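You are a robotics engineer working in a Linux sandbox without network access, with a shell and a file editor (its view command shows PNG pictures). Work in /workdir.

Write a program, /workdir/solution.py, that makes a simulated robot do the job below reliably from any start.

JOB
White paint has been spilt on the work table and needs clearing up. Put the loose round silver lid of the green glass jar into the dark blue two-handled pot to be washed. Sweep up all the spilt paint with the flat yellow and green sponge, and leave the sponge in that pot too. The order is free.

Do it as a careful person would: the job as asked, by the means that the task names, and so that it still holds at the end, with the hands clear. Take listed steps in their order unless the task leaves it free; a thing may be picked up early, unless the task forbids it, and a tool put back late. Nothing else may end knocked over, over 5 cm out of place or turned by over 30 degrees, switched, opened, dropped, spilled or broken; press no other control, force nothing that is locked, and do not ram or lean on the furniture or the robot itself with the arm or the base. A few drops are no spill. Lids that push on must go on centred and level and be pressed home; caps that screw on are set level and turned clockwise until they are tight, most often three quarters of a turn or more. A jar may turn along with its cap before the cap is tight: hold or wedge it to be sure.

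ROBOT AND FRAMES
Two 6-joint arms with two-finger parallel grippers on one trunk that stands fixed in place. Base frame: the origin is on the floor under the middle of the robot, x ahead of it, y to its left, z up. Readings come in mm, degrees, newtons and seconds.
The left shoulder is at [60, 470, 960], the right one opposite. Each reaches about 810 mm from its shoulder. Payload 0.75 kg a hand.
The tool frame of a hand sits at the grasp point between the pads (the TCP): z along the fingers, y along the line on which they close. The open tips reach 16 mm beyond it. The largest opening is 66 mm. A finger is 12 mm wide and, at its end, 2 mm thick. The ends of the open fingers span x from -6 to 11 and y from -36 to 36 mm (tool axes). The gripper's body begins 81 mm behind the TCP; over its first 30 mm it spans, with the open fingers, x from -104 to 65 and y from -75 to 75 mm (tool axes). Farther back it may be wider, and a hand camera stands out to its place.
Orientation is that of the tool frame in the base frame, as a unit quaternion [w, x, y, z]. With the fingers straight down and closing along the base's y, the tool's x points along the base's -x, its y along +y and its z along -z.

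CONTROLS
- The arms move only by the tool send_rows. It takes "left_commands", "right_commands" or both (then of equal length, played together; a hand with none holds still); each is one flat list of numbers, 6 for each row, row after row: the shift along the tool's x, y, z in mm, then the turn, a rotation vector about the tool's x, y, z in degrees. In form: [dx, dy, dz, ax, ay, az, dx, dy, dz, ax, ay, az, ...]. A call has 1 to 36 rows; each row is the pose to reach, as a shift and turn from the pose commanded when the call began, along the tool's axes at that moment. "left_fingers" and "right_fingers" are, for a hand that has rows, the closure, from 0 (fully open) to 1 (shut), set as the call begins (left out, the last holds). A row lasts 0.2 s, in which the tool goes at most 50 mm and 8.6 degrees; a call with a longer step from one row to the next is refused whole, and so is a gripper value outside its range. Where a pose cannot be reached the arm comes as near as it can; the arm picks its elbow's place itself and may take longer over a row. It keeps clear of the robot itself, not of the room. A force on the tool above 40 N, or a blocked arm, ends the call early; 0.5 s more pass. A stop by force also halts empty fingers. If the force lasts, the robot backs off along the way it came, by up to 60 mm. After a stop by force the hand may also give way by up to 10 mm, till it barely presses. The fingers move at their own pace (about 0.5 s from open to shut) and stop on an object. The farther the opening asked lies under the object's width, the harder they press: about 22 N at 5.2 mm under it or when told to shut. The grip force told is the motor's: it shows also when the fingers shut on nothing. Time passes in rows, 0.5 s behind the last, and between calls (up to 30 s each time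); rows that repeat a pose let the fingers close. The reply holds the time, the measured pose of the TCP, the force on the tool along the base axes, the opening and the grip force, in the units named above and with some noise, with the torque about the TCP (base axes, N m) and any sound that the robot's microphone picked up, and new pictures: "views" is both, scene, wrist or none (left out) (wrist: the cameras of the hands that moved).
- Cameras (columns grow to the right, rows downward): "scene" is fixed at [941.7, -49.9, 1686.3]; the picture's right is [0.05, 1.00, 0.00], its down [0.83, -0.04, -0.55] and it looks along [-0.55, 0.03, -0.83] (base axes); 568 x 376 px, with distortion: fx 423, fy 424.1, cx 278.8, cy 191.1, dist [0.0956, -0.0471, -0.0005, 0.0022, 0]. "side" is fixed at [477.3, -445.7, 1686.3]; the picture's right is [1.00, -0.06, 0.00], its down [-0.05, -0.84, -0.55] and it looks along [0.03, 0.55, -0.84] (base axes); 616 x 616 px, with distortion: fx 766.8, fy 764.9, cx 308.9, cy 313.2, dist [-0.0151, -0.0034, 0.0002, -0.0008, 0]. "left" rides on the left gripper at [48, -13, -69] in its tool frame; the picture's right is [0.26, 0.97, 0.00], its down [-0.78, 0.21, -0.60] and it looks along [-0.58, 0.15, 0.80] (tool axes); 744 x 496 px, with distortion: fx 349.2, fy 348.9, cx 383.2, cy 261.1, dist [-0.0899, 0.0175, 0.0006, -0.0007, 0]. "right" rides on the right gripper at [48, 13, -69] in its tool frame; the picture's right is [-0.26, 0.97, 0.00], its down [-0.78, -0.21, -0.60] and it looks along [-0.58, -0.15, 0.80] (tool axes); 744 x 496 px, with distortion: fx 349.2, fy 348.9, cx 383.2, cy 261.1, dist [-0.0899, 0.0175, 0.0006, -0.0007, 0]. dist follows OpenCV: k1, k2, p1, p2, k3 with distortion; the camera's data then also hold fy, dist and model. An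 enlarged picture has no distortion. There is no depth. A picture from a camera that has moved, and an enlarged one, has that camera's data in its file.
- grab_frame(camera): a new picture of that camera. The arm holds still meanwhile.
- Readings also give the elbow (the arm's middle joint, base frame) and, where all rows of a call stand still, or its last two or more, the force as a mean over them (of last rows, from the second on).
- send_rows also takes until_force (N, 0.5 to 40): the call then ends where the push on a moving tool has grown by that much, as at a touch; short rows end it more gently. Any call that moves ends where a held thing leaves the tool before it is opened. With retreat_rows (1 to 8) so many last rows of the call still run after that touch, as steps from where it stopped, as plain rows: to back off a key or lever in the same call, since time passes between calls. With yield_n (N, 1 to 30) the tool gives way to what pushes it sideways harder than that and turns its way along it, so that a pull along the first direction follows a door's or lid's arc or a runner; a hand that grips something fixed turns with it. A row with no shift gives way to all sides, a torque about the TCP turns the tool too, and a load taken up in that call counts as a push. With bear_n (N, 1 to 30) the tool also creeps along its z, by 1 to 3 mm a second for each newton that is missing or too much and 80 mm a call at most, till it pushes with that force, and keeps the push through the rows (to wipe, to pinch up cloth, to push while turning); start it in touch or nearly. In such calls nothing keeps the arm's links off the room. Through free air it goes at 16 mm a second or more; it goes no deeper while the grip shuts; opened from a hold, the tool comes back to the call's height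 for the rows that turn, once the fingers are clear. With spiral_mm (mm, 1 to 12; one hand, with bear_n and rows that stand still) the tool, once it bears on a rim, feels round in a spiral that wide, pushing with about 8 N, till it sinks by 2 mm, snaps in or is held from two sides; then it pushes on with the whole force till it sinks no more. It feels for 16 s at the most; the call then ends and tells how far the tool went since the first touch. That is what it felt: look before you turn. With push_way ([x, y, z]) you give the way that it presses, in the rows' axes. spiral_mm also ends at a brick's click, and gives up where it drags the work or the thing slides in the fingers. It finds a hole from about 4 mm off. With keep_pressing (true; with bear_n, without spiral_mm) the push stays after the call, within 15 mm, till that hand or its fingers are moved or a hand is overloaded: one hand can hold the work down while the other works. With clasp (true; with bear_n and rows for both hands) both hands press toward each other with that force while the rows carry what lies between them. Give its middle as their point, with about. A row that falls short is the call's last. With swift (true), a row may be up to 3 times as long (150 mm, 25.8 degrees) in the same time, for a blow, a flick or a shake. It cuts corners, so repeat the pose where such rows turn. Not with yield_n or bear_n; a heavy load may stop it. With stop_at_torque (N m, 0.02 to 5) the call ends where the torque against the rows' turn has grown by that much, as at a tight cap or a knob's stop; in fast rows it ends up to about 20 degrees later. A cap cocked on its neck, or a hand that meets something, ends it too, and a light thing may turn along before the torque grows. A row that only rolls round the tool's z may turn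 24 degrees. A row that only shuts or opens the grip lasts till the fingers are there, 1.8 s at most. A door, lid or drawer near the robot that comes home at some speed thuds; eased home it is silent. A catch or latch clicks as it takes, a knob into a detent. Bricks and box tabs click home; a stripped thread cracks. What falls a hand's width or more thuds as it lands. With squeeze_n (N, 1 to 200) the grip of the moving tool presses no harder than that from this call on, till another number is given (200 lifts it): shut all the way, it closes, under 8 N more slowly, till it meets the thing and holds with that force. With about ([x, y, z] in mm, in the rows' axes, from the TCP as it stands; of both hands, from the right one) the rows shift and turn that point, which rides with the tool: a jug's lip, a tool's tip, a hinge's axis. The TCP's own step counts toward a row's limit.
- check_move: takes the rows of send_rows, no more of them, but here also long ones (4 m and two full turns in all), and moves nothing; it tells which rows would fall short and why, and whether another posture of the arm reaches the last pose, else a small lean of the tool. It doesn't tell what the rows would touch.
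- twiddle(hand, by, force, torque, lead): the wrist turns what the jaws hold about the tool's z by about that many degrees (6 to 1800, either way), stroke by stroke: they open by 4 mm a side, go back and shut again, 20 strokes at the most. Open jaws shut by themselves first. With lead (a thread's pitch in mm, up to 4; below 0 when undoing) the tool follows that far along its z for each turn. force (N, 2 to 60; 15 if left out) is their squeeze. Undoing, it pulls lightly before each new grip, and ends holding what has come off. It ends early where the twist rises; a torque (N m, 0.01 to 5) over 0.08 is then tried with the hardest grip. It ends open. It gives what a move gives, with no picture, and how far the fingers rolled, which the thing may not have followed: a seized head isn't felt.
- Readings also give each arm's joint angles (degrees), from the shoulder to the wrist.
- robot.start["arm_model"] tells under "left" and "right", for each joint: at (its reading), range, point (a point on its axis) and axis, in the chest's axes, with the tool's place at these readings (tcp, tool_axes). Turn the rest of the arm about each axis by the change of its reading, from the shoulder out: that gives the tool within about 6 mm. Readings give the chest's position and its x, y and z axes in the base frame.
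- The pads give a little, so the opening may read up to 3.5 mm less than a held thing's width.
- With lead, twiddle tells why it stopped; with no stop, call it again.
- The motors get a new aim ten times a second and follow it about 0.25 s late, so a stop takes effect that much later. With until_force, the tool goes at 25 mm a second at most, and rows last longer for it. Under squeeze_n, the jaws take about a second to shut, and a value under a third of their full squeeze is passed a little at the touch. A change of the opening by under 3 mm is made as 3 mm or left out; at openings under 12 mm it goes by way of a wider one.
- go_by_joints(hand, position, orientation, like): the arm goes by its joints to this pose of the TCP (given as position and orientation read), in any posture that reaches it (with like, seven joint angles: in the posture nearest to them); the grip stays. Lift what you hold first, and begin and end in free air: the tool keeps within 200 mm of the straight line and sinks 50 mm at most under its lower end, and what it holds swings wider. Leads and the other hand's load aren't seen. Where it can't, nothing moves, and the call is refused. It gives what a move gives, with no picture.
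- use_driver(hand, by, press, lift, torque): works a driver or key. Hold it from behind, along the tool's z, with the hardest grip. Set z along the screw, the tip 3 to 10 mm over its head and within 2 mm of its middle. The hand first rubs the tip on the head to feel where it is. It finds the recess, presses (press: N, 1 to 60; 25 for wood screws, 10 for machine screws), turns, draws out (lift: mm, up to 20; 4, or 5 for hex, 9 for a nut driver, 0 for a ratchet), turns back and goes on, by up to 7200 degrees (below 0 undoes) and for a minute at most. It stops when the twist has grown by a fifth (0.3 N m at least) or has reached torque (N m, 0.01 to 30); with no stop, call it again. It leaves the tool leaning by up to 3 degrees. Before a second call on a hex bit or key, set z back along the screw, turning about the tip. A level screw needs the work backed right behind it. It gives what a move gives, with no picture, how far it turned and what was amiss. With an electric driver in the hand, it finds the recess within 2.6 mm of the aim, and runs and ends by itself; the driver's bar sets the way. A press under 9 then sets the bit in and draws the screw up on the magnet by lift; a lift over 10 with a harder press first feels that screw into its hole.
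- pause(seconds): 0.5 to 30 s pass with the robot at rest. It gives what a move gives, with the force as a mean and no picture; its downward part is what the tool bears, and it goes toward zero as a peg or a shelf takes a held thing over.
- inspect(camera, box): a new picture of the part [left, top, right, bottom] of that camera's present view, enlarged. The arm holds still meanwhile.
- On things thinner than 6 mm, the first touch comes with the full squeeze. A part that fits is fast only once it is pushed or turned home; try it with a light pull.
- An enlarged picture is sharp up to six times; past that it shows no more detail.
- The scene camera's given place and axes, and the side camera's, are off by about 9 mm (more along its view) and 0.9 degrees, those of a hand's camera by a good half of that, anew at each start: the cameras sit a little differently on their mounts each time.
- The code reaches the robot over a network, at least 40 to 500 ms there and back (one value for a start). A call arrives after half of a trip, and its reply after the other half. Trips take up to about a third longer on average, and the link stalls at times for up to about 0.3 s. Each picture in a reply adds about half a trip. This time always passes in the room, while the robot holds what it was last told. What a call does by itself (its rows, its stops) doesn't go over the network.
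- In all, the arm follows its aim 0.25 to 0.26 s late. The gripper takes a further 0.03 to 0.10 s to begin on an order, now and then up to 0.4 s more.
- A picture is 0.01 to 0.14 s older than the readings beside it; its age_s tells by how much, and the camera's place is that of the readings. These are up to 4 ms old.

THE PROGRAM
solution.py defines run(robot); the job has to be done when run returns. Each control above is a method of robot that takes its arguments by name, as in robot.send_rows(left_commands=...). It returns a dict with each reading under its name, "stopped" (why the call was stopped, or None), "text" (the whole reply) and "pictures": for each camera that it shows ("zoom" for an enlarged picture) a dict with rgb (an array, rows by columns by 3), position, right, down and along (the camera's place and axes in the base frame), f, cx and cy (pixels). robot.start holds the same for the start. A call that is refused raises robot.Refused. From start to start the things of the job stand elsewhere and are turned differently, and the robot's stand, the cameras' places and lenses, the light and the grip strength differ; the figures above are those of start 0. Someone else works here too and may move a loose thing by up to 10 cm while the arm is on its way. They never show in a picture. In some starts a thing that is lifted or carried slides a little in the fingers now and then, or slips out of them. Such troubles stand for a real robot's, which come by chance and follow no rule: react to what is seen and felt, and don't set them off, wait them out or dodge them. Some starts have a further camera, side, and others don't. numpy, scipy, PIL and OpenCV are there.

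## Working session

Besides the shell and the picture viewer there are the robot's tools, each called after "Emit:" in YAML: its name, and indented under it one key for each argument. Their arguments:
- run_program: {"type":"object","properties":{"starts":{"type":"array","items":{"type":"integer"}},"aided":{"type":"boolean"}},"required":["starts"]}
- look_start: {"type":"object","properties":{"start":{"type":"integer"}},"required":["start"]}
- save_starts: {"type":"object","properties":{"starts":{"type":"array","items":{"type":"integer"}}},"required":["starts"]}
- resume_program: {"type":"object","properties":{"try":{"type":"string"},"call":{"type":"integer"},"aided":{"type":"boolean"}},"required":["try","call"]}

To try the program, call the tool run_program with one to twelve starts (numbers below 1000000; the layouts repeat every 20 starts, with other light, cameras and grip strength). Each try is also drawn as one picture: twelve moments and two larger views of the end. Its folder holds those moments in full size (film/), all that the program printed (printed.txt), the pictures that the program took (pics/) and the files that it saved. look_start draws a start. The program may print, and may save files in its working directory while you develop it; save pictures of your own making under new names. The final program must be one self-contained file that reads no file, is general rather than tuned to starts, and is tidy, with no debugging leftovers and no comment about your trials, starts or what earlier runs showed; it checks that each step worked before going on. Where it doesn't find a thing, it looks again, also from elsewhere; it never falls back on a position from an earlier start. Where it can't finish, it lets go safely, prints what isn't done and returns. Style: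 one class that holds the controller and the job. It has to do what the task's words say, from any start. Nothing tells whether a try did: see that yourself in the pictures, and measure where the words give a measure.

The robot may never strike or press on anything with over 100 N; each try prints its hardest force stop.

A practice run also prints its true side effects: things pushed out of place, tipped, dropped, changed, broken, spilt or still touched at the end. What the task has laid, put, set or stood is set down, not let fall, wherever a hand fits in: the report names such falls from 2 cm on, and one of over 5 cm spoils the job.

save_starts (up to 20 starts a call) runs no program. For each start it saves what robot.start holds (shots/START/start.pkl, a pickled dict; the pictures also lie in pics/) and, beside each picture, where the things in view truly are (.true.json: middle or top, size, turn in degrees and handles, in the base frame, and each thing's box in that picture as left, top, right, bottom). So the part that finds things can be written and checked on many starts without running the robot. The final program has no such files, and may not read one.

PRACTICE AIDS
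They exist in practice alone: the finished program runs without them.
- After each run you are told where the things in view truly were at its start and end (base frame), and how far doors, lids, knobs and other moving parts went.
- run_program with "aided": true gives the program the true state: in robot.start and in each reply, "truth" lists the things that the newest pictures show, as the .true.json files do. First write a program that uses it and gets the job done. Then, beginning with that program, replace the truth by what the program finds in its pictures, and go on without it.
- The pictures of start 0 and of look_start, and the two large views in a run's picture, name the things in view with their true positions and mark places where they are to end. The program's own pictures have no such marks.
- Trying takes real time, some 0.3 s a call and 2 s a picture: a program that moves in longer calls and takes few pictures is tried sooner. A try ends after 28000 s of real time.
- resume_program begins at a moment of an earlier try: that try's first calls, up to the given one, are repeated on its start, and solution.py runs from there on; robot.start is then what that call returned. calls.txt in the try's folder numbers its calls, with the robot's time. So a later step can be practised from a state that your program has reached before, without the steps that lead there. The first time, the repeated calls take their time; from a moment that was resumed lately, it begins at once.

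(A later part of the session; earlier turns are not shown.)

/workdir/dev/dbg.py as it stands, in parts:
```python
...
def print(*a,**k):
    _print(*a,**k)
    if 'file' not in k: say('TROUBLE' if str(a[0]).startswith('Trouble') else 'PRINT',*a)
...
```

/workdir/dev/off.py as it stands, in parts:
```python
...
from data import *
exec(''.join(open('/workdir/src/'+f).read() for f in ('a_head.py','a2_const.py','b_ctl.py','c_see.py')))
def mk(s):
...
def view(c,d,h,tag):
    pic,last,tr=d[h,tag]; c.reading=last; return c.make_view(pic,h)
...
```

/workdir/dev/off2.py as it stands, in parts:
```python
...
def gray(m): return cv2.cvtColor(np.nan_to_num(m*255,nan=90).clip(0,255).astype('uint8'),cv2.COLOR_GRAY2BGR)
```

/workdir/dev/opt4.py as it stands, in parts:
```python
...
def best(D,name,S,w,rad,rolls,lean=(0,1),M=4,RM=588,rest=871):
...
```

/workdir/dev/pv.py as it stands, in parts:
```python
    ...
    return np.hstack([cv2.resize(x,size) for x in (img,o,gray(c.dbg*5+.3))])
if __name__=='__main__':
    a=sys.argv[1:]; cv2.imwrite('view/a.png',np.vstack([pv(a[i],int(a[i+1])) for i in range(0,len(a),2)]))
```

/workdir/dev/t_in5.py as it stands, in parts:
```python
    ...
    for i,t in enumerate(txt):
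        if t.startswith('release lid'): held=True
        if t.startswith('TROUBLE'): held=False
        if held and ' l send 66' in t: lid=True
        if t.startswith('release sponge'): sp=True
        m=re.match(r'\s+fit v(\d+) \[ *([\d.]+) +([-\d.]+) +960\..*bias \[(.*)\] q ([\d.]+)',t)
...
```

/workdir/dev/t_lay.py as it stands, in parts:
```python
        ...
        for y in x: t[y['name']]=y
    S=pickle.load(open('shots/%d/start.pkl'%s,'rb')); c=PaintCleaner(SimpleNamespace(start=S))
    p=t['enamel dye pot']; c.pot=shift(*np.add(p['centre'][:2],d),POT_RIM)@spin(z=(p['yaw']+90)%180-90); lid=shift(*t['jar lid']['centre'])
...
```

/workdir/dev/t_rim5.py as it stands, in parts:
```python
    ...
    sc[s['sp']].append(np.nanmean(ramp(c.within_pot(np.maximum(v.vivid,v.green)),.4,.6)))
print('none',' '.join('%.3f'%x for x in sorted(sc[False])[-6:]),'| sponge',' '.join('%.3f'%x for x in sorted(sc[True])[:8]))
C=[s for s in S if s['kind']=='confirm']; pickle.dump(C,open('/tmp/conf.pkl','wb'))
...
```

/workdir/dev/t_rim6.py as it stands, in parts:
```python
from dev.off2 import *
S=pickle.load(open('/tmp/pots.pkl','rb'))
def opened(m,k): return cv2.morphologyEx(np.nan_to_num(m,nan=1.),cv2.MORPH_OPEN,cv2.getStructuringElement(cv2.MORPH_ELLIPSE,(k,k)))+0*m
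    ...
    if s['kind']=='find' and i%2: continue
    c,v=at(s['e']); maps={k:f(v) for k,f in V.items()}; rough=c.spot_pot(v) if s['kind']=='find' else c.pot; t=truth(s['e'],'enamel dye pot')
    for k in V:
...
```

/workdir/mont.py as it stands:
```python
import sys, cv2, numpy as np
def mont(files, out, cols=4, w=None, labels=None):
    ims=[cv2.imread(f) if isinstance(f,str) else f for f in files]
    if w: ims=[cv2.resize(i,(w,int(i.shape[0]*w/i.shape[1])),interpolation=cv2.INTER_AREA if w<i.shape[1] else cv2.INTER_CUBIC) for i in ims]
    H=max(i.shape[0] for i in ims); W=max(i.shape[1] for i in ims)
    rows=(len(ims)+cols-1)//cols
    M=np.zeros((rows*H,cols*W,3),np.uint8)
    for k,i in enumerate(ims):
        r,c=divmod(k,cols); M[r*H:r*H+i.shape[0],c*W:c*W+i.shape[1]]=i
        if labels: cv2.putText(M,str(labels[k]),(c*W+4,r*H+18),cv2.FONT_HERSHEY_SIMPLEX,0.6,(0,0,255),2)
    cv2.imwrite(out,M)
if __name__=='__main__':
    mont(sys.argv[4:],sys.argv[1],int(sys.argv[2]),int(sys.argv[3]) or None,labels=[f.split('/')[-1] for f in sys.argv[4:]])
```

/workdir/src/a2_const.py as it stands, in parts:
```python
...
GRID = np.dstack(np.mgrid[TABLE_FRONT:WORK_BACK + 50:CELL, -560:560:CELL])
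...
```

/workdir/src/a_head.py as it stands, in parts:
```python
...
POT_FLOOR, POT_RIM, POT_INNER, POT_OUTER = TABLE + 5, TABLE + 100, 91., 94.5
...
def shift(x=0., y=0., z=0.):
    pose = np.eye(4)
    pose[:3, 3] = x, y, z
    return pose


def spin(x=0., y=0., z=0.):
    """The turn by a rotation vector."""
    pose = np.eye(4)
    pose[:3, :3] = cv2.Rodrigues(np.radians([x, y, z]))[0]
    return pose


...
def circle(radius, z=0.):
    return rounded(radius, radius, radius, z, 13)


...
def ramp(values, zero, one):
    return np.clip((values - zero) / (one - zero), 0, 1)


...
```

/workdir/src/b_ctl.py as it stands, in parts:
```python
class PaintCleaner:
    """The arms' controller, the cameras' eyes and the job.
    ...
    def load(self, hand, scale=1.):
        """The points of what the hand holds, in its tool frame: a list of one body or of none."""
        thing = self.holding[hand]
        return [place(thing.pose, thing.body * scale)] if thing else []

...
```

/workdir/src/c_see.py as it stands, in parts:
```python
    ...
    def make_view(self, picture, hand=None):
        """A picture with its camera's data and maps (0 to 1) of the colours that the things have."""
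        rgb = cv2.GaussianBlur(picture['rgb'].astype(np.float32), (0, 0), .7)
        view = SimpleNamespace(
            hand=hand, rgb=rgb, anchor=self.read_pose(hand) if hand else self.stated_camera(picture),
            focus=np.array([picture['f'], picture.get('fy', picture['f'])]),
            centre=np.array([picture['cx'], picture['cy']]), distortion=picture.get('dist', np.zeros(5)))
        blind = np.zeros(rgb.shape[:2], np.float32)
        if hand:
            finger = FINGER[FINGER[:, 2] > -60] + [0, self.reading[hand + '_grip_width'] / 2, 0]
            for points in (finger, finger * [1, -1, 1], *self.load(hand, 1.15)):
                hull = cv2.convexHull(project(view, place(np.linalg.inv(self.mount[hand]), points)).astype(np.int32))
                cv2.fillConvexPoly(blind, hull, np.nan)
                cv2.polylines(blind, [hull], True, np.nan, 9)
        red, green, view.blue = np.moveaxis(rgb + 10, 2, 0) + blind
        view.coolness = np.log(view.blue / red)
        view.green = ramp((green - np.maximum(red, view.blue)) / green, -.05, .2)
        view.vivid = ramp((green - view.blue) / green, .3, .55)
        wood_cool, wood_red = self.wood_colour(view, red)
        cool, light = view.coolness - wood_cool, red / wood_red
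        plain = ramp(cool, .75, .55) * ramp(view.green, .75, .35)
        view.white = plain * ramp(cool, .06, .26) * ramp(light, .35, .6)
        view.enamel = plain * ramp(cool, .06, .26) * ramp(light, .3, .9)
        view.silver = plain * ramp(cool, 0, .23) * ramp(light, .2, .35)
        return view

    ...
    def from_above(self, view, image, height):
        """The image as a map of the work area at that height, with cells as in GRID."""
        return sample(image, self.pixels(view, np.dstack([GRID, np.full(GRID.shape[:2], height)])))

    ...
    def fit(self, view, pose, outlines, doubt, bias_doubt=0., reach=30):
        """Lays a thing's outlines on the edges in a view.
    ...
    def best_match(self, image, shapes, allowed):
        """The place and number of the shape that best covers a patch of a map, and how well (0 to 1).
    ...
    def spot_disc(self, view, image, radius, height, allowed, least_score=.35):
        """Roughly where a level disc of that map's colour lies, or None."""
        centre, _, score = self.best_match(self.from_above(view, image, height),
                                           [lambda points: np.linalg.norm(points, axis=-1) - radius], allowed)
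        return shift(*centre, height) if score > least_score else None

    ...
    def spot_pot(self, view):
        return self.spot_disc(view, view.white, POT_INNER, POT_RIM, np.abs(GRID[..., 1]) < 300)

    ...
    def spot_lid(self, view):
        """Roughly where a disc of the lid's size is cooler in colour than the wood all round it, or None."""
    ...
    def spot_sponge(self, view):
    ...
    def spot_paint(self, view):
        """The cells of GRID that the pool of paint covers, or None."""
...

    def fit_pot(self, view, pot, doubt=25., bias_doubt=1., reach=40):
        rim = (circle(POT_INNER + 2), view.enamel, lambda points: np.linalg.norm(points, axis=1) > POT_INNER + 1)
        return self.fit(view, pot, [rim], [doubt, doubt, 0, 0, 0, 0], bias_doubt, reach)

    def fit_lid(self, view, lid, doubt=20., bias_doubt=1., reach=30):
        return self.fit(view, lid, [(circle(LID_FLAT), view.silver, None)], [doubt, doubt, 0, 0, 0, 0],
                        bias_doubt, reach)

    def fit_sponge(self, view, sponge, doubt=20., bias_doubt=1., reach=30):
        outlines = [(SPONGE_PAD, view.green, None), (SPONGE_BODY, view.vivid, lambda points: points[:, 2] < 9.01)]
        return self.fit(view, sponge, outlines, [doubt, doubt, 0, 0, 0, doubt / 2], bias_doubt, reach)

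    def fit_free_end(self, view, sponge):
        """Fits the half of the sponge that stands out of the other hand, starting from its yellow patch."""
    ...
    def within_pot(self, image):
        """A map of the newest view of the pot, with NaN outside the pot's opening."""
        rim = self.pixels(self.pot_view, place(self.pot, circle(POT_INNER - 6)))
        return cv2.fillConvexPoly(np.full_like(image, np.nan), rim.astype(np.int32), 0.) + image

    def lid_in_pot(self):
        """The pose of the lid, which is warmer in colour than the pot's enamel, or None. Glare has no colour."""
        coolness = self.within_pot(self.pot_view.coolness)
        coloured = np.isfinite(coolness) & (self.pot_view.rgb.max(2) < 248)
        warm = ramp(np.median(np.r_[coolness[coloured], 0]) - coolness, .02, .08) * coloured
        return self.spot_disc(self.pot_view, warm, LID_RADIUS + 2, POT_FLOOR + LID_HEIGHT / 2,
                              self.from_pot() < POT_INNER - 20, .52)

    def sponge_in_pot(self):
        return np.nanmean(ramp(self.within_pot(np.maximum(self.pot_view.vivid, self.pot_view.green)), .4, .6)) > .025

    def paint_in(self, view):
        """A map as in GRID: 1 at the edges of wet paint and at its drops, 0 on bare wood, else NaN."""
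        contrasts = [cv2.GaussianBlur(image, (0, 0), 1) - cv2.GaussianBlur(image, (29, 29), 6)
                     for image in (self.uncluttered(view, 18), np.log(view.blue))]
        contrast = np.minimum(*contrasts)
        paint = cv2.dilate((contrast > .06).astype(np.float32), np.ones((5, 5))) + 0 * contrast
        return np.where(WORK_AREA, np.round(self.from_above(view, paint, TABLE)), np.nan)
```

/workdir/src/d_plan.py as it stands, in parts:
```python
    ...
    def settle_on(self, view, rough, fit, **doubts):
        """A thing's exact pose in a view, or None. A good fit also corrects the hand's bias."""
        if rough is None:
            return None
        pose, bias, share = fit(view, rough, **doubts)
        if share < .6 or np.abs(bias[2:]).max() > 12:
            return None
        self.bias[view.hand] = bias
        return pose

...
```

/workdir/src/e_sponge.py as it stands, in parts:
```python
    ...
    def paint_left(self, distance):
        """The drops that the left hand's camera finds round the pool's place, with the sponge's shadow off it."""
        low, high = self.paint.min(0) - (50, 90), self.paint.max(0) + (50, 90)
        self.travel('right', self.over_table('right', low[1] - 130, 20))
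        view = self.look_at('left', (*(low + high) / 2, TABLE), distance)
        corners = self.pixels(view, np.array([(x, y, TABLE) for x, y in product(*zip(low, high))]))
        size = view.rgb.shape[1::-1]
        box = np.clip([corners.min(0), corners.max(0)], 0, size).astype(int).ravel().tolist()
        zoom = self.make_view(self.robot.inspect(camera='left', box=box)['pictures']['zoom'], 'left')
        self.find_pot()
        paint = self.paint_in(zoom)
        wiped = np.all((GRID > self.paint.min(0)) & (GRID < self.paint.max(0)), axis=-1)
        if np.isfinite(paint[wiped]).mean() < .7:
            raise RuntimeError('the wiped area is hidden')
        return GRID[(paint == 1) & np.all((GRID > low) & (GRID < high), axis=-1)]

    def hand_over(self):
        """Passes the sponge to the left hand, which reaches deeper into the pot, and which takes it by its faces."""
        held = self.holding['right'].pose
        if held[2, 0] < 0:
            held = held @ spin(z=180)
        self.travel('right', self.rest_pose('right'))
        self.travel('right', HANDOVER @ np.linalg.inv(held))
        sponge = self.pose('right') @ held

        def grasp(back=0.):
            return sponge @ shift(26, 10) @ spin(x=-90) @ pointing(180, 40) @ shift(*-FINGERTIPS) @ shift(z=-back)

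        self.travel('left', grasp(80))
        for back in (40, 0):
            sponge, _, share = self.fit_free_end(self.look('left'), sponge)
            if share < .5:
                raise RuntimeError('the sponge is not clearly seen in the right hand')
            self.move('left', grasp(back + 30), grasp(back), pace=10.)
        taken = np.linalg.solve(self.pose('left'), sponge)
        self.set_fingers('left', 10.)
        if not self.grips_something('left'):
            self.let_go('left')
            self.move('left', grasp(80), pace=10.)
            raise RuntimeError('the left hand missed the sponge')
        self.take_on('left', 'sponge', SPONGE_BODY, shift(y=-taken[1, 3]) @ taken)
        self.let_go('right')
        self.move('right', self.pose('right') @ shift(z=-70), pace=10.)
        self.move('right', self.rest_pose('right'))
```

View /workdir/view/a.png

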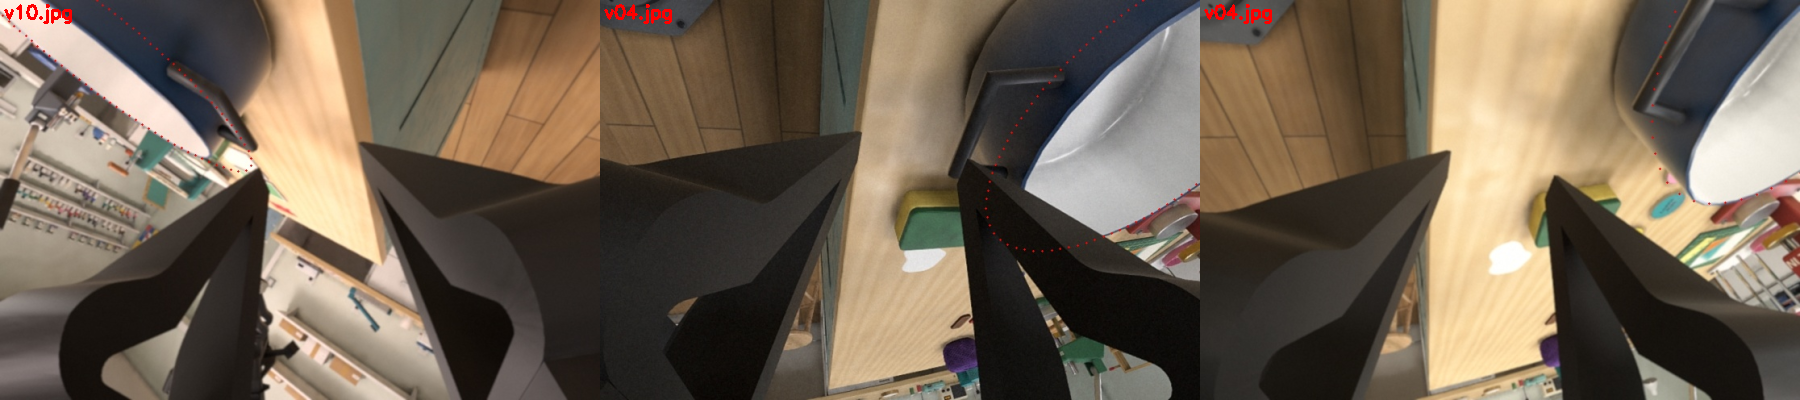

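```bash
cd /workdir && cat > dev/t_rim7.py <<'E'
from dev.off2 import *
S=pickle.load(open('/tmp/conf.pkl','rb'))
for r,n in [('022_start29',4),('022_start36',4),('023_start44',4),('024_start68',4),('025_start40',4),('026_start100',10),('026_start104',4),('030_start113',4),('030_start117',4),('030_start118',4),('030_start119',4),('031_start31901',4)]:
    S.append(dict(run=r,n=n,e=load(r)[n],kind='moved',pot=(0,0)))
def opened(m,k): return cv2.morphologyEx(np.nan_to_num(m,nan=1.),cv2.MORPH_OPEN,np.ones((k,k)))+0*m
def spg(v): return np.maximum(v.enamel,ramp(np.maximum(v.green,v.vivid),.3,.6))
for s in S:
    c,v=at(s['e']); maps={'old':v.enamel,'sp':spg(v),'op':opened(spg(v),9)}; s['r']={}
    for k in maps:
        v.enamel=maps[k]
        for reach in (30,12):
            P,b,q=c.fit_pot(v,c.pot,6.,.5,reach); s['r'][k+str(reach)]=(q,P[:2,3],b,P[:2,3]-c.pot[:2,3])
    del s['e']
pickle.dump(S,open('/tmp/r7.pkl','wb'))
E
cat > dev/t_rim8.py <<'E'
import pickle,numpy as np
S=pickle.load(open('/tmp/r7.pkl','rb')); nm=lambda s:s['run'].replace('_start',':')+'#%d'%s['n']
for ks in (['old30'],['old30','old12'],['sp30','sp12'],['op30','op12'],['op30','sp12'],['sp30','op30'],['old30','op30'],['sp30','op30','sp12']):
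    T=[];M=[]
    for s in S:
        r=max((s['r'][k] for k in ks),key=lambda r:r[0]); best=max(s['r'].values(),key=lambda r:r[0])
        (M if s['kind']=='moved' else T).append((r[0],np.linalg.norm(r[1]-best[1]),nm(s),np.linalg.norm(r[3])))
    T.sort(); print(ks,'true',*['%s %.2f'%(x[2],x[0]) for x in T[:3]],'p5 %.2f'%T[14][0],'| off',*['%s %.0f'%(x[2],x[1]) for x in sorted(T,key=lambda x:-x[1])[:3]],'| moved',*['%.2f/%.0f'%(x[0],x[3]) for x in sorted(M)[-4:]])
E
time python3 -m dev.t_rim7; python3 dev/t_rim8.py
```

```text
['old30'] true 031:7730#8 0.57 031:7730#16 0.60 031:7730#4 0.61 p5 0.78 | off 031:7730#4 57 031:7730#8 41 031:7730#16 14 | moved 0.40/41 0.41/43 0.56/4 0.93/67
['old30', 'old12'] true 030:115#37 0.65 026:100#42 0.67 031:99967#34 0.71 p5 0.79 | off 022:40#83 9 022:40#61 8 022:40#32 6 | moved 0.56/4 0.93/67 0.96/74 1.00/63
['sp30', 'sp12'] true 022:36#15 0.74 031:7730#57 0.74 022:40#32 0.75 p5 0.82 | off 022:40#61 8 022:40#32 6 023:47#34 5 | moved 0.88/77 0.93/67 0.96/74 1.00/63
['op30', 'op12'] true 030:7730#45 0.64 031:7730#60 0.69 031:7730#57 0.72 p5 0.78 | off 022:36#15 8 022:31#37 8 026:105#33 7 | moved 0.93/67 0.96/74 1.00/73 1.00/63
['op30', 'sp12'] true 031:7730#57 0.74 022:36#15 0.75 023:50#35 0.77 p5 0.83 | off 022:40#61 10 026:109#33 6 022:28#38 6 | moved 0.93/67 0.96/74 1.00/73 1.00/63
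['sp30', 'op30'] true 031:7730#57 0.74 022:36#15 0.75 022:36#44 0.78 p5 0.82 | off 023:40#92 14 022:40#61 10 022:38#37 9 | moved 0.93/67 0.96/74 1.00/73 1.00/63
['old30', 'op30'] true 030:112#37 0.78 022:40#32 0.79 031:4520#33 0.79 p5 0.82 | off 022:40#61 10 022:38#37 9 023:45#35 8 | moved 0.93/67 0.96/74 1.00/73 1.00/63
['sp30', 'op30', 'sp12'] true 031:7730#57 0.74 022:36#15 0.75 022:36#44 0.78 p5 0.83 | off 022:40#61 10 026:109#33 6 022:36#15 5 | moved 0.93/67 0.96/74 1.00/73 1.00/63
real	1m46.867s
user	1m45.845s
sys	0m1.064s
```

```bash
cd /workdir && python3 - <<'E'
from dev.ed import *
sub('c_see.py',"""        view.enamel = plain * ramp(cool, .06, .26) * ramp(light, .3, .9)
""","""        view.spongy = ramp(np.maximum(view.green, view.vivid), .3, .6)
        view.enamel = plain * ramp(cool, .06, .26) * ramp(light, .3, .9)
""")
cut('c_see.py',"    def fit_pot(","    def fit_lid(",'''    def fit_pot(self, view, pot, doubt=25., bias_doubt=1., reach=40):
        """Fits the rim, also with a short reach, at which bright things behind it do not draw it off."""
        rim = (circle(POT_INNER + 2), np.maximum(view.enamel, view.spongy),
               lambda points: np.linalg.norm(points, axis=1) > POT_INNER + 1)
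        return max((self.fit(view, pot, [rim], [doubt, doubt, 0, 0, 0, 0], bias_doubt, width) for width in (reach, 12)),
                   key=lambda result: result[2])

''')
sub('c_see.py',"np.nanmean(ramp(self.within_pot(np.maximum(self.pot_view.vivid, self.pot_view.green)), .4, .6)) > .025","np.nanmean(self.within_pot(self.pot_view.spongy) > .7) > .018")
E
cat > dev/t_rim9.py <<'E'
from dev.off2 import *
S=pickle.load(open('/tmp/pots.pkl','rb')); R=[]; sc={False:[],True:[]}
for s in S:
    if s['kind']!='find': continue
    c,v=at(s['e']); P,b,q=c.fit_pot(v,c.spot_pot(v),bias_doubt=2.); R.append((q,np.linalg.norm(P[:2,3]-s['pot']),s['run'].replace('_start',':')+'#%d'%s['n']))
    c.pot=P; c.bias[v.hand]=b; sc[s['sp']].append(np.nanmean((c.__setattr__('pot_view',v) or c.within_pot(v.spongy))>.7)); sc[s['sp']][-1]=(sc[s['sp']][-1],np.nanmean(ramp(c.within_pot(v.spongy),.5,.9)))
print(*['%s %.2f'%(x[2],x[0]) for x in sorted(R)[:5]],'| moved',*['%s %.1f'%(x[2],x[1]) for x in sorted(R,key=lambda x:-x[1])[:5]])
print('none',' '.join('%.3f/%.3f'%x for x in sorted(sc[False])[-3:]),'| sponge',' '.join('%.3f/%.3f'%x for x in sorted(sc[True])[:4]))
E
python3 -m dev.t_rim9; python3 - <<'E'
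import pickle,numpy as np,re,glob
S=pickle.load(open('/tmp/r7.pkl','rb'))
print('moved',['%.2f/%.0f'%(r[0],np.linalg.norm(r[3])) for r in [max((s['r'][k] for k in ('sp30','sp12')),key=lambda r:r[0]) for s in S if s['kind']=='moved']])
q={875:[],876:[],0:[]}
for f in glob.glob('/workdir/runs/026*/dbg.txt')+glob.glob('/workdir/runs/03*/dbg.txt'):
    for m in re.finditer(r'fit v(\d+) \[ *(\S+) +(\S+) +(\S+) .* q (\S+)',open(f).read()):
        z=round(float(m[4]))
        if z!=960: q[z if z in q else 0].append((float(m[5]),f.split('/')[3].replace('_start',':')+'#'+m[1]))
for k in q: print(k,len(q[k]),sorted(q[k])[:6])
E
```

```text
026:100#15 0.75 030:117#14 0.79 031:7730#23 0.80 030:7730#12 0.80 030:117#16 0.81 | moved 022:29#16 6.1 022:29#14 4.2 023:41#5 4.0 022:29#6 4.0 022:40#11 4.0
none 0.000/0.000 0.000/0.000 0.000/0.000 | sponge 0.002/0.036 0.002/0.039 0.003/0.069 0.003/0.057
moved ['0.34/10', '1.00/63', '0.96/74', '0.32/55', '0.21/3', '0.54/4', '0.25/3', '0.88/77', '0.93/67', '0.31/23', '0.35/6', '0.50/79']
875 124 [(0.9, '026:108#10'), (0.92, '031:52768#09'), (0.97, '031:52768#08'), (1.0, '026:100#03'), (1.0, '026:100#07'), (1.0, '026:100#08')]
876 222 [(0.79, '031:31901#24'), (0.84, '026:107#20'), (0.85, '030:110#22'), (0.85, '031:110#32'), (0.85, '031:77716#11'), (0.86, '031:31901#25')]
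0 72 [(0.6, '031:99967#30'), (0.64, '030:4520#32'), (0.67, '026:104#35'), (0.67, '031:99967#31'), (0.68, '030:113#39'), (0.69, '026:104#34')]
```

```bash
cd /workdir && python3 - <<'E'
from dev.ed import *
sub('c_see.py',"np.nanmean(self.within_pot(self.pot_view.spongy) > .7) > .018","np.nanmean(ramp(self.within_pot(self.pot_view.spongy), .5, .9)) > .015")
sub('d_plan.py',"if share < .6 or","if share < .65 or")
E
python3 mont.py view/a.png 3 600 runs/031_start99967/v30.jpg runs/031_start99967/v31.jpg runs/030_start4520/v32.jpg runs/026_start104/v35.jpg runs/030_start113/v39.jpg runs/031_start7730/v58.jpg; grep -n "fit v5[6-9]" runs/031_start7730/dbg.txt
```

```text
193:      fit v56 [ 604.8  -44.5 1022.8   45.6  -27.2   79.7] d [0.4 0.5 1.3] bias [-1.6 -0.  -0.3] q 0.76
201:      fit v57 [587.6 103.2 960.    0.    0.   -4. ] d [ 1.8 -1.   0. ] bias [-0.7 -0.1 -0.3] q 0.74
212:      fit v59 [585.4 105.9 960.    0.    0.    0. ] d [27.4 37.9  0. ] bias [-3.3  0.2 -0.6] q 0.80
```

View /workdir/view/a.png

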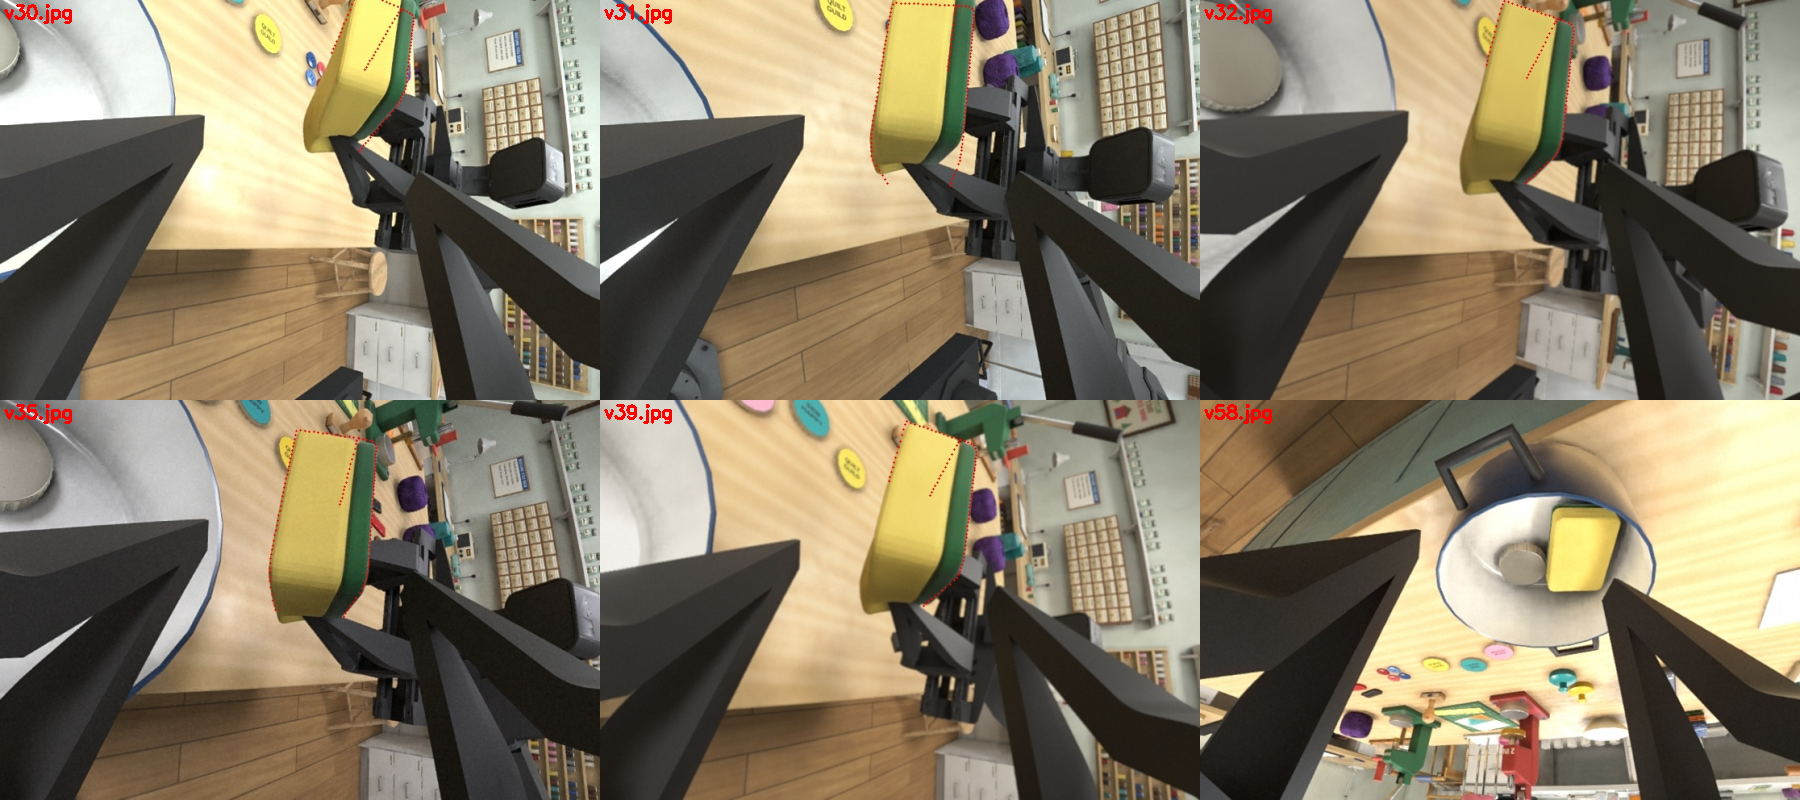

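```bash
cd /workdir && python3 - <<'E'
from dev.ed import *
sub('e_sponge.py',"if share < .5:","if share < .4:")
E
cat > dev/t_spot.py <<'E'
from dev.off2 import *
import json
S=pickle.load(open('/tmp/pots.pkl','rb')); V={'white':lambda v:v.white,'both':lambda v:np.maximum(v.white,v.spongy)}; R={k:[] for k in V}; F={k:[] for k in V}
def go(c,v,k): return c.best_match(c.from_above(v,V[k](v),POT_RIM),[lambda p: np.linalg.norm(p,axis=-1)-POT_INNER],np.abs(GRID[...,1])<300)
for s in S:
    if s['kind']!='find': continue
    c,v=at(s['e'])
    for k in V: p,_,sc=go(c,v,k); R[k].append((sc,np.linalg.norm(p-s['pot']),s['run'].replace('_start',':')+'#%d'%s['n']))
for s in range(20):
    St=pickle.load(open('shots/%d/start.pkl'%s,'rb')); c=PaintCleaner(SimpleNamespace(start=St))
    for cam in ('scene','side'):
        if cam not in St['pictures']: continue
        x=json.load(open(glob.glob('shots/%d/pics/*%s.true.json'%(s,cam))[0])); x=x if isinstance(x,list) else x.get('things',x); t=[y for y in x if y['name']=='enamel dye pot']
        if not t: continue
        v=c.make_view(St['pictures'][cam])
        for k in V: p,_,sc=go(c,v,k); F[k].append((sc,np.linalg.norm(p-t[0]['centre'][:2]),'%d%s'%(s,cam)))
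for T in (R,F):
  for k in V: print(k,*['%s %.2f'%(x[2],x[0]) for x in sorted(T[k])[:5]],'| off',*['%s %.0f'%(x[2],x[1]) for x in sorted(T[k],key=lambda x:-x[1])[:5]])
E
python3 -m dev.t_spot
```

```text
white 030:110#37 0.40 031:7730#59 0.41 030:7730#44 0.41 030:110#43 0.44 031:7730#61 0.47 | off 031:7730#59 47 031:7730#17 32 023:44#14 27 030:115#1 26 022:32#1 24
both 030:110#37 0.40 031:7730#59 0.41 031:110#1 0.43 030:110#1 0.43 030:110#43 0.44 | off 030:117#14 220 026:109#1 41 023:44#14 31 031:7730#17 27 030:115#1 26
white 11side 0.51 6scene 0.55 16scene 0.59 4scene 0.62 17scene 0.64 | off 10scene 34 7side 28 15scene 23 4scene 22 6scene 20
both 11side 0.51 6scene 0.55 16scene 0.56 11scene 0.57 1scene 0.58 | off 10scene 34 7side 27 15scene 23 4scene 21 6scene 20
```

```bash
cd /workdir && cat > dev/t_v.py <<'E'
from dev.off2 import *
ims=[]
for a in sys.argv[2:]:
    r,n=a.split('#'); e=load(r.replace(':','_start'))[int(n)]; c,v=at(e); ims+=[e['pic']['rgb'][...,::-1].copy(),gray(getattr(v,sys.argv[1]))]; print(a,np.round(100*np.array(c.wood_colours[v.hand])[:,0]))
mont(ims,'/workdir/view/a.png',4,450)
E
python3 -m dev.t_v white 030:110#37 031:7730#59 031:110#1 031:7730#17
```

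```text
030:110#37 [-15. -17. -18. -18. -26. -26. -17. -15. -19. -23. -28. -24. -16. -17. -19. -24. -15. -26. -21. -19. -19. -15. -13. -21. -24. -20. -19. -17.  -7.  -7.]
031:7730#59 [-27. -27. -31. -31. -38. -38. -19. -24. -39. -36. -24. -27. -35. -39. -25. -37. -37. -34. -29. -32. -27. -33. -27. -33. -26. -28. -36. -31. -34. -37. -27. -27. -29. -22. -30. -28. -21. -35. -37.
 -30. -25. -31. -23. -32. -30. -25. -34. -29. -23. -35. -24. -24.]
031:110#1 [-16. -17. -17.]
031:7730#17 [-27. -27. -31. -31. -38. -38. -19. -24. -39. -36. -24. -27. -35. -39. -25. -37. -37. -34. -29. -32. -32.]
```

View /workdir/view/a.png

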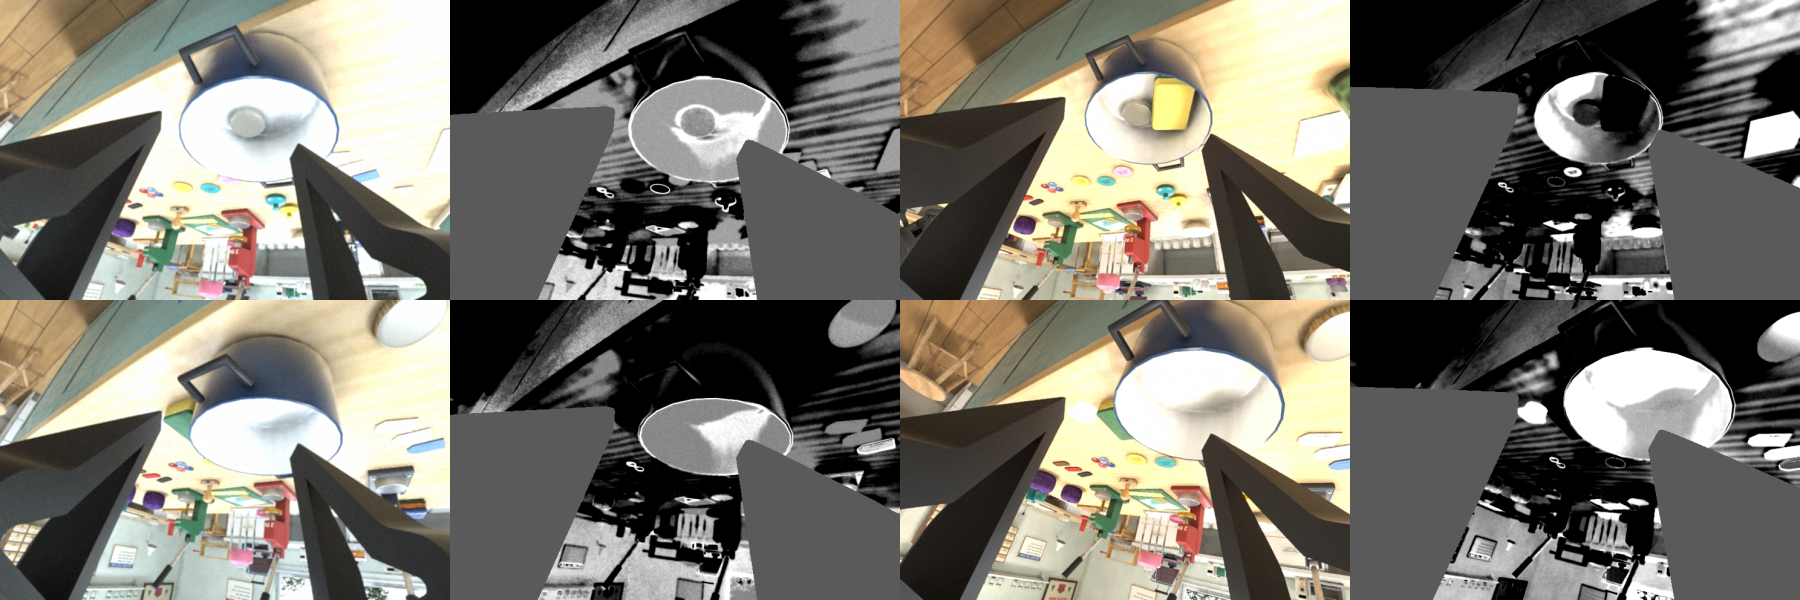

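```bash
cd /workdir && rm -f /tmp/conf.pkl; cat > dev/t_aug.py <<'E'
# replays the logged pictures of tries with changed exposure and colour; reports the finders that fail
from dev.off2 import *
import re,collections
from multiprocessing import Pool
def one(a):
    run,gain=a; l=load(run); txt=open('runs/%s/dbg.txt'%run).read().split('\n'); fits={}; lid=sp=held=False
    for i,t in enumerate(txt):
        if t.startswith('release lid'): held=True
        if t.startswith('TROUBLE'): held=False
        if held and ' l send 66' in t: lid=True
        if t.startswith('release sponge'): sp=True
        m=re.match(r'\s+fit v(\d+) \[(.*?)\] d .* q ([\d.]+)',t)
        if m and float(m[3])>.66: x=np.array(m[2].split(),float); fits[int(m[1])]=(shift(*x[:3])@spin(*x[3:]),'match' in txt[i-1] or 'match' in txt[i-2] and 'fit' in txt[i-1],lid,sp)
    wood={'left':[],'right':[]}; bad=[]; paint=next(e['more']['paint'] for e in l if e['more']['paint'] is not None); first=[n for n,e in enumerate(l) if e['more']['paint'] is not None][0]-1
    zooms=[n for n,e in enumerate(l) if e['hand'] and 'dist' not in e['pic']]
    for n,e in enumerate(l):
        e['pic']=dict(e['pic'],rgb=np.clip(e['pic']['rgb']*np.array(gain),0,255).astype('uint8')); e['more']['wood_colours']=wood; c,v=at(e)
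        def no(what,*x): bad.append('%s#%d%s'%(what,n,''.join('/%.2f'%y for y in x)))
        if n==0 and not e['hand']:
            r=c.spot_pot(v)
            if r is None or np.linalg.norm(r[:2,3]-fits[min(fits)][0][:2,3])>50: no('scenepot')
        if n==first:
            p=c.spot_paint(v)
            if p is None or max(abs(p.min(0)-paint.min(0)).max(),abs(p.max(0)-paint.max(0)).max())>20: no('paint')
        if n in (zooms[0],zooms[-1]):
            d=(c.paint_in(v)==1)&np.all((GRID>paint.min(0)-(50,90))&(GRID<paint.max(0)+(50,90)),axis=-1)
            if d.any()!=(n==zooms[0]): no('dropmiss' if n==zooms[0] else 'dropfalse')
        if n not in fits: continue
        P,spotted,lid,sp=fits[n]; z=round(P[2,3]); name={960:'pot',875:'lid',876:'sponge'}.get(z,'end')
        if name=='pot': rough=c.spot_pot(v) if spotted else c.pot; f=(lambda:c.fit_pot(v,rough,bias_doubt=2.)) if spotted else (lambda:c.fit_pot(v,rough,6.,.5,30))
        if name=='lid': rough=c.spot_lid(v); f=lambda:c.fit_lid(v,rough)
        if name=='sponge': rough=c.spot_sponge(v) if spotted else P; f=lambda:c.fit_sponge(v,rough,*(() if spotted else (5.,.25,12)))
        if name=='end': rough=P; f=lambda:c.fit_free_end(v,P)
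        if rough is None: no('spot'+name); continue
        Q,b,q=f(); d=np.linalg.norm(Q[:3,3]-P[:3,3])
        if q<(.4 if name=='end' else .65): no('fit'+name,q); continue
        if d>10: no('OFF'+name,d,q)
        if name=='pot' and spotted:
            c.pot=Q; c.bias[v.hand]=b; c.pot_view=v
            if not sp and (c.lid_in_pot() is not None)!=lid: no('lidin%d'%lid)
            if c.sponge_in_pot()!=sp: no('spongein%d'%sp)
    return run,gain,bad
if __name__=='__main__':
    gains=[eval(g) for g in sys.argv[1].split(';')]
    with Pool(2) as p:
        for run,gain,bad in p.imap(one,[(r.replace(':','_start'),g) for g in gains for r in sys.argv[2:]]):
            k=collections.defaultdict(list)
            for b in bad: k[b.split('#')[0]].append(b.split('#')[1])
            if bad: print(gain,run.replace('_start',':'),*['%s x%d(%s)'%(w,len(x),' '.join(x[:2])) for w,x in k.items()],flush=True)
E
python3 - <<'E'
import pickle,glob,numpy as np
out={}
for f in glob.glob('/workdir/runs/02[2-6]*/log.pkl')+glob.glob('/workdir/runs/03*/log.pkl'):
    l=pickle.load(open(f,'rb'))
    try: w=l[-1]['more']['wood_colours']
    except Exception: continue
    for h in w:
        if w[h]: out[f.split('/')[3].split('start')[1]+h[0]]=np.median(w[h],0)
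k=sorted(out,key=lambda k:out[k][0]); print(len(k),*['%s %.2f/%d'%(x,*out[x]) for x in k[:5]+k[-8:]]); k=sorted(out,key=lambda k:out[k][1]); print(*['%s %.2f/%d'%(x,*out[x]) for x in k[:5]])
E
time python3 -m dev.t_aug "1.;1.1" 031:110 031:7730 030:113 026:103 030:117 031:77716
```

```text
122 32r -0.60/264 111r -0.50/263 65r -0.50/239 115r -0.48/262 60454l -0.47/234 112r -0.25/231 66l -0.25/219 36r -0.24/213 46r -0.24/173 50r -0.23/242 117r -0.23/197 42l -0.22/207 110l -0.18/264
46r -0.24/173 117r -0.23/197 43l -0.35/202 104r -0.31/203 46l -0.32/206
1.0 031:110 dropmiss x1(34)
1.1 031:110 spotpot x7(1 5) dropmiss x1(34) OFFend x1(46/11.03/0.76)
1.1 031:7730 spotpot x6(42 45)
real	0m39.496s
user	1m15.861s
sys	0m1.691s
```

```bash
cd /workdir && python3 - <<'E'
from dev.ed import *
sub('c_see.py',"""        view.enamel = plain * ramp(cool, .06, .26) * ramp(light, .3, .9)
""","""        view.enamel = np.maximum(plain * ramp(cool, .06, .26) * ramp(light, .3, .9), ramp(view.blue, 240, 265))
""")
sub('c_see.py',"self.spot_disc(view, view.white, POT_INNER, POT_RIM, np.abs(GRID[..., 1]) < 300)","self.spot_disc(view, np.maximum(view.white, view.enamel), POT_INNER, POT_RIM,\n                              np.abs(GRID[..., 1]) < 300, .2)")
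E
time python3 -m dev.t_aug "1.;1.1;1.2;.75;(1.07,1,.93);(.93,1,1.07)" 031:110 031:7730 030:113 026:103 030:117 031:77716 030:111 030:115 026:104 031:60454; python3 -m dev.t_dr 031_start110:0,1 031_start7730:1,2,3,4
```

```text
1.0 031:110 dropmiss x1(34)
1.0 026:104 OFFend x1(34/16.46/0.90)
1.1 031:110 dropmiss x1(34) OFFend x1(46/11.03/0.76)
1.1 026:104 OFFend x1(34/16.47/0.90)
1.2 031:110 fitlid x3(3/0.00 7/0.00) spotlid x3(17 21) paint x1(25) dropmiss x1(34) fitpot x3(41/0.50 48/0.34) OFFend x2(45/18.15/0.82 46/22.29/0.59)
1.2 031:7730 fitlid x3(3/0.62 11/0.58) spotlid x3(7 15) fitpot x2(21/0.47 61/0.50) OFFend x1(56/22.76/0.67)
1.2 026:103 paint x1(11) OFFend x1(28/16.09/0.75)
1.2 030:117 OFFend x1(39/29.95/0.59)
1.2 026:104 OFFend x1(34/16.48/0.90)
1.2 031:60454 paint x1(12)
0.75 031:110 lidin1 x3(24 38) dropmiss x1(34)
0.75 031:77716 lidin0 x4(1 6)
0.75 026:104 OFFend x1(34/16.46/0.91)
(1.07, 1, 0.93) 031:110 dropmiss x1(34)
(1.07, 1, 0.93) 026:104 OFFend x1(34/14.87/0.83)
(0.93, 1, 1.07) 031:110 dropmiss x1(34) fitend x1(45/0.00)
(0.93, 1, 1.07) 031:7730 fitpot x1(59/0.46)
(0.93, 1, 1.07) 026:103 OFFend x2(28/15.82/0.79 29/18.65/0.66)
(0.93, 1, 1.07) 030:117 OFFend x2(38/10.86/0.69 39/32.55/0.51)
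(0.93, 1, 1.07) 031:77716 OFFend x2(21/10.73/0.70 22/26.73/0.69)
(0.93, 1, 1.07) 026:104 OFFend x1(34/12.82/0.86)
031_start110 0 (500, 744, 3) sat 0.7
031_start110 1 (500, 744, 3) sat 0.68
031_start7730 1 (500, 744, 3) sat 0.79
031_start7730 2 (500, 744, 3) sat 0.8
031_start7730 3 (500, 744, 3) sat 0.79
031_start7730 4 (500, 744, 3) sat 0.8
real	3m1.818s
user	5m55.439s
sys	0m3.480s
```

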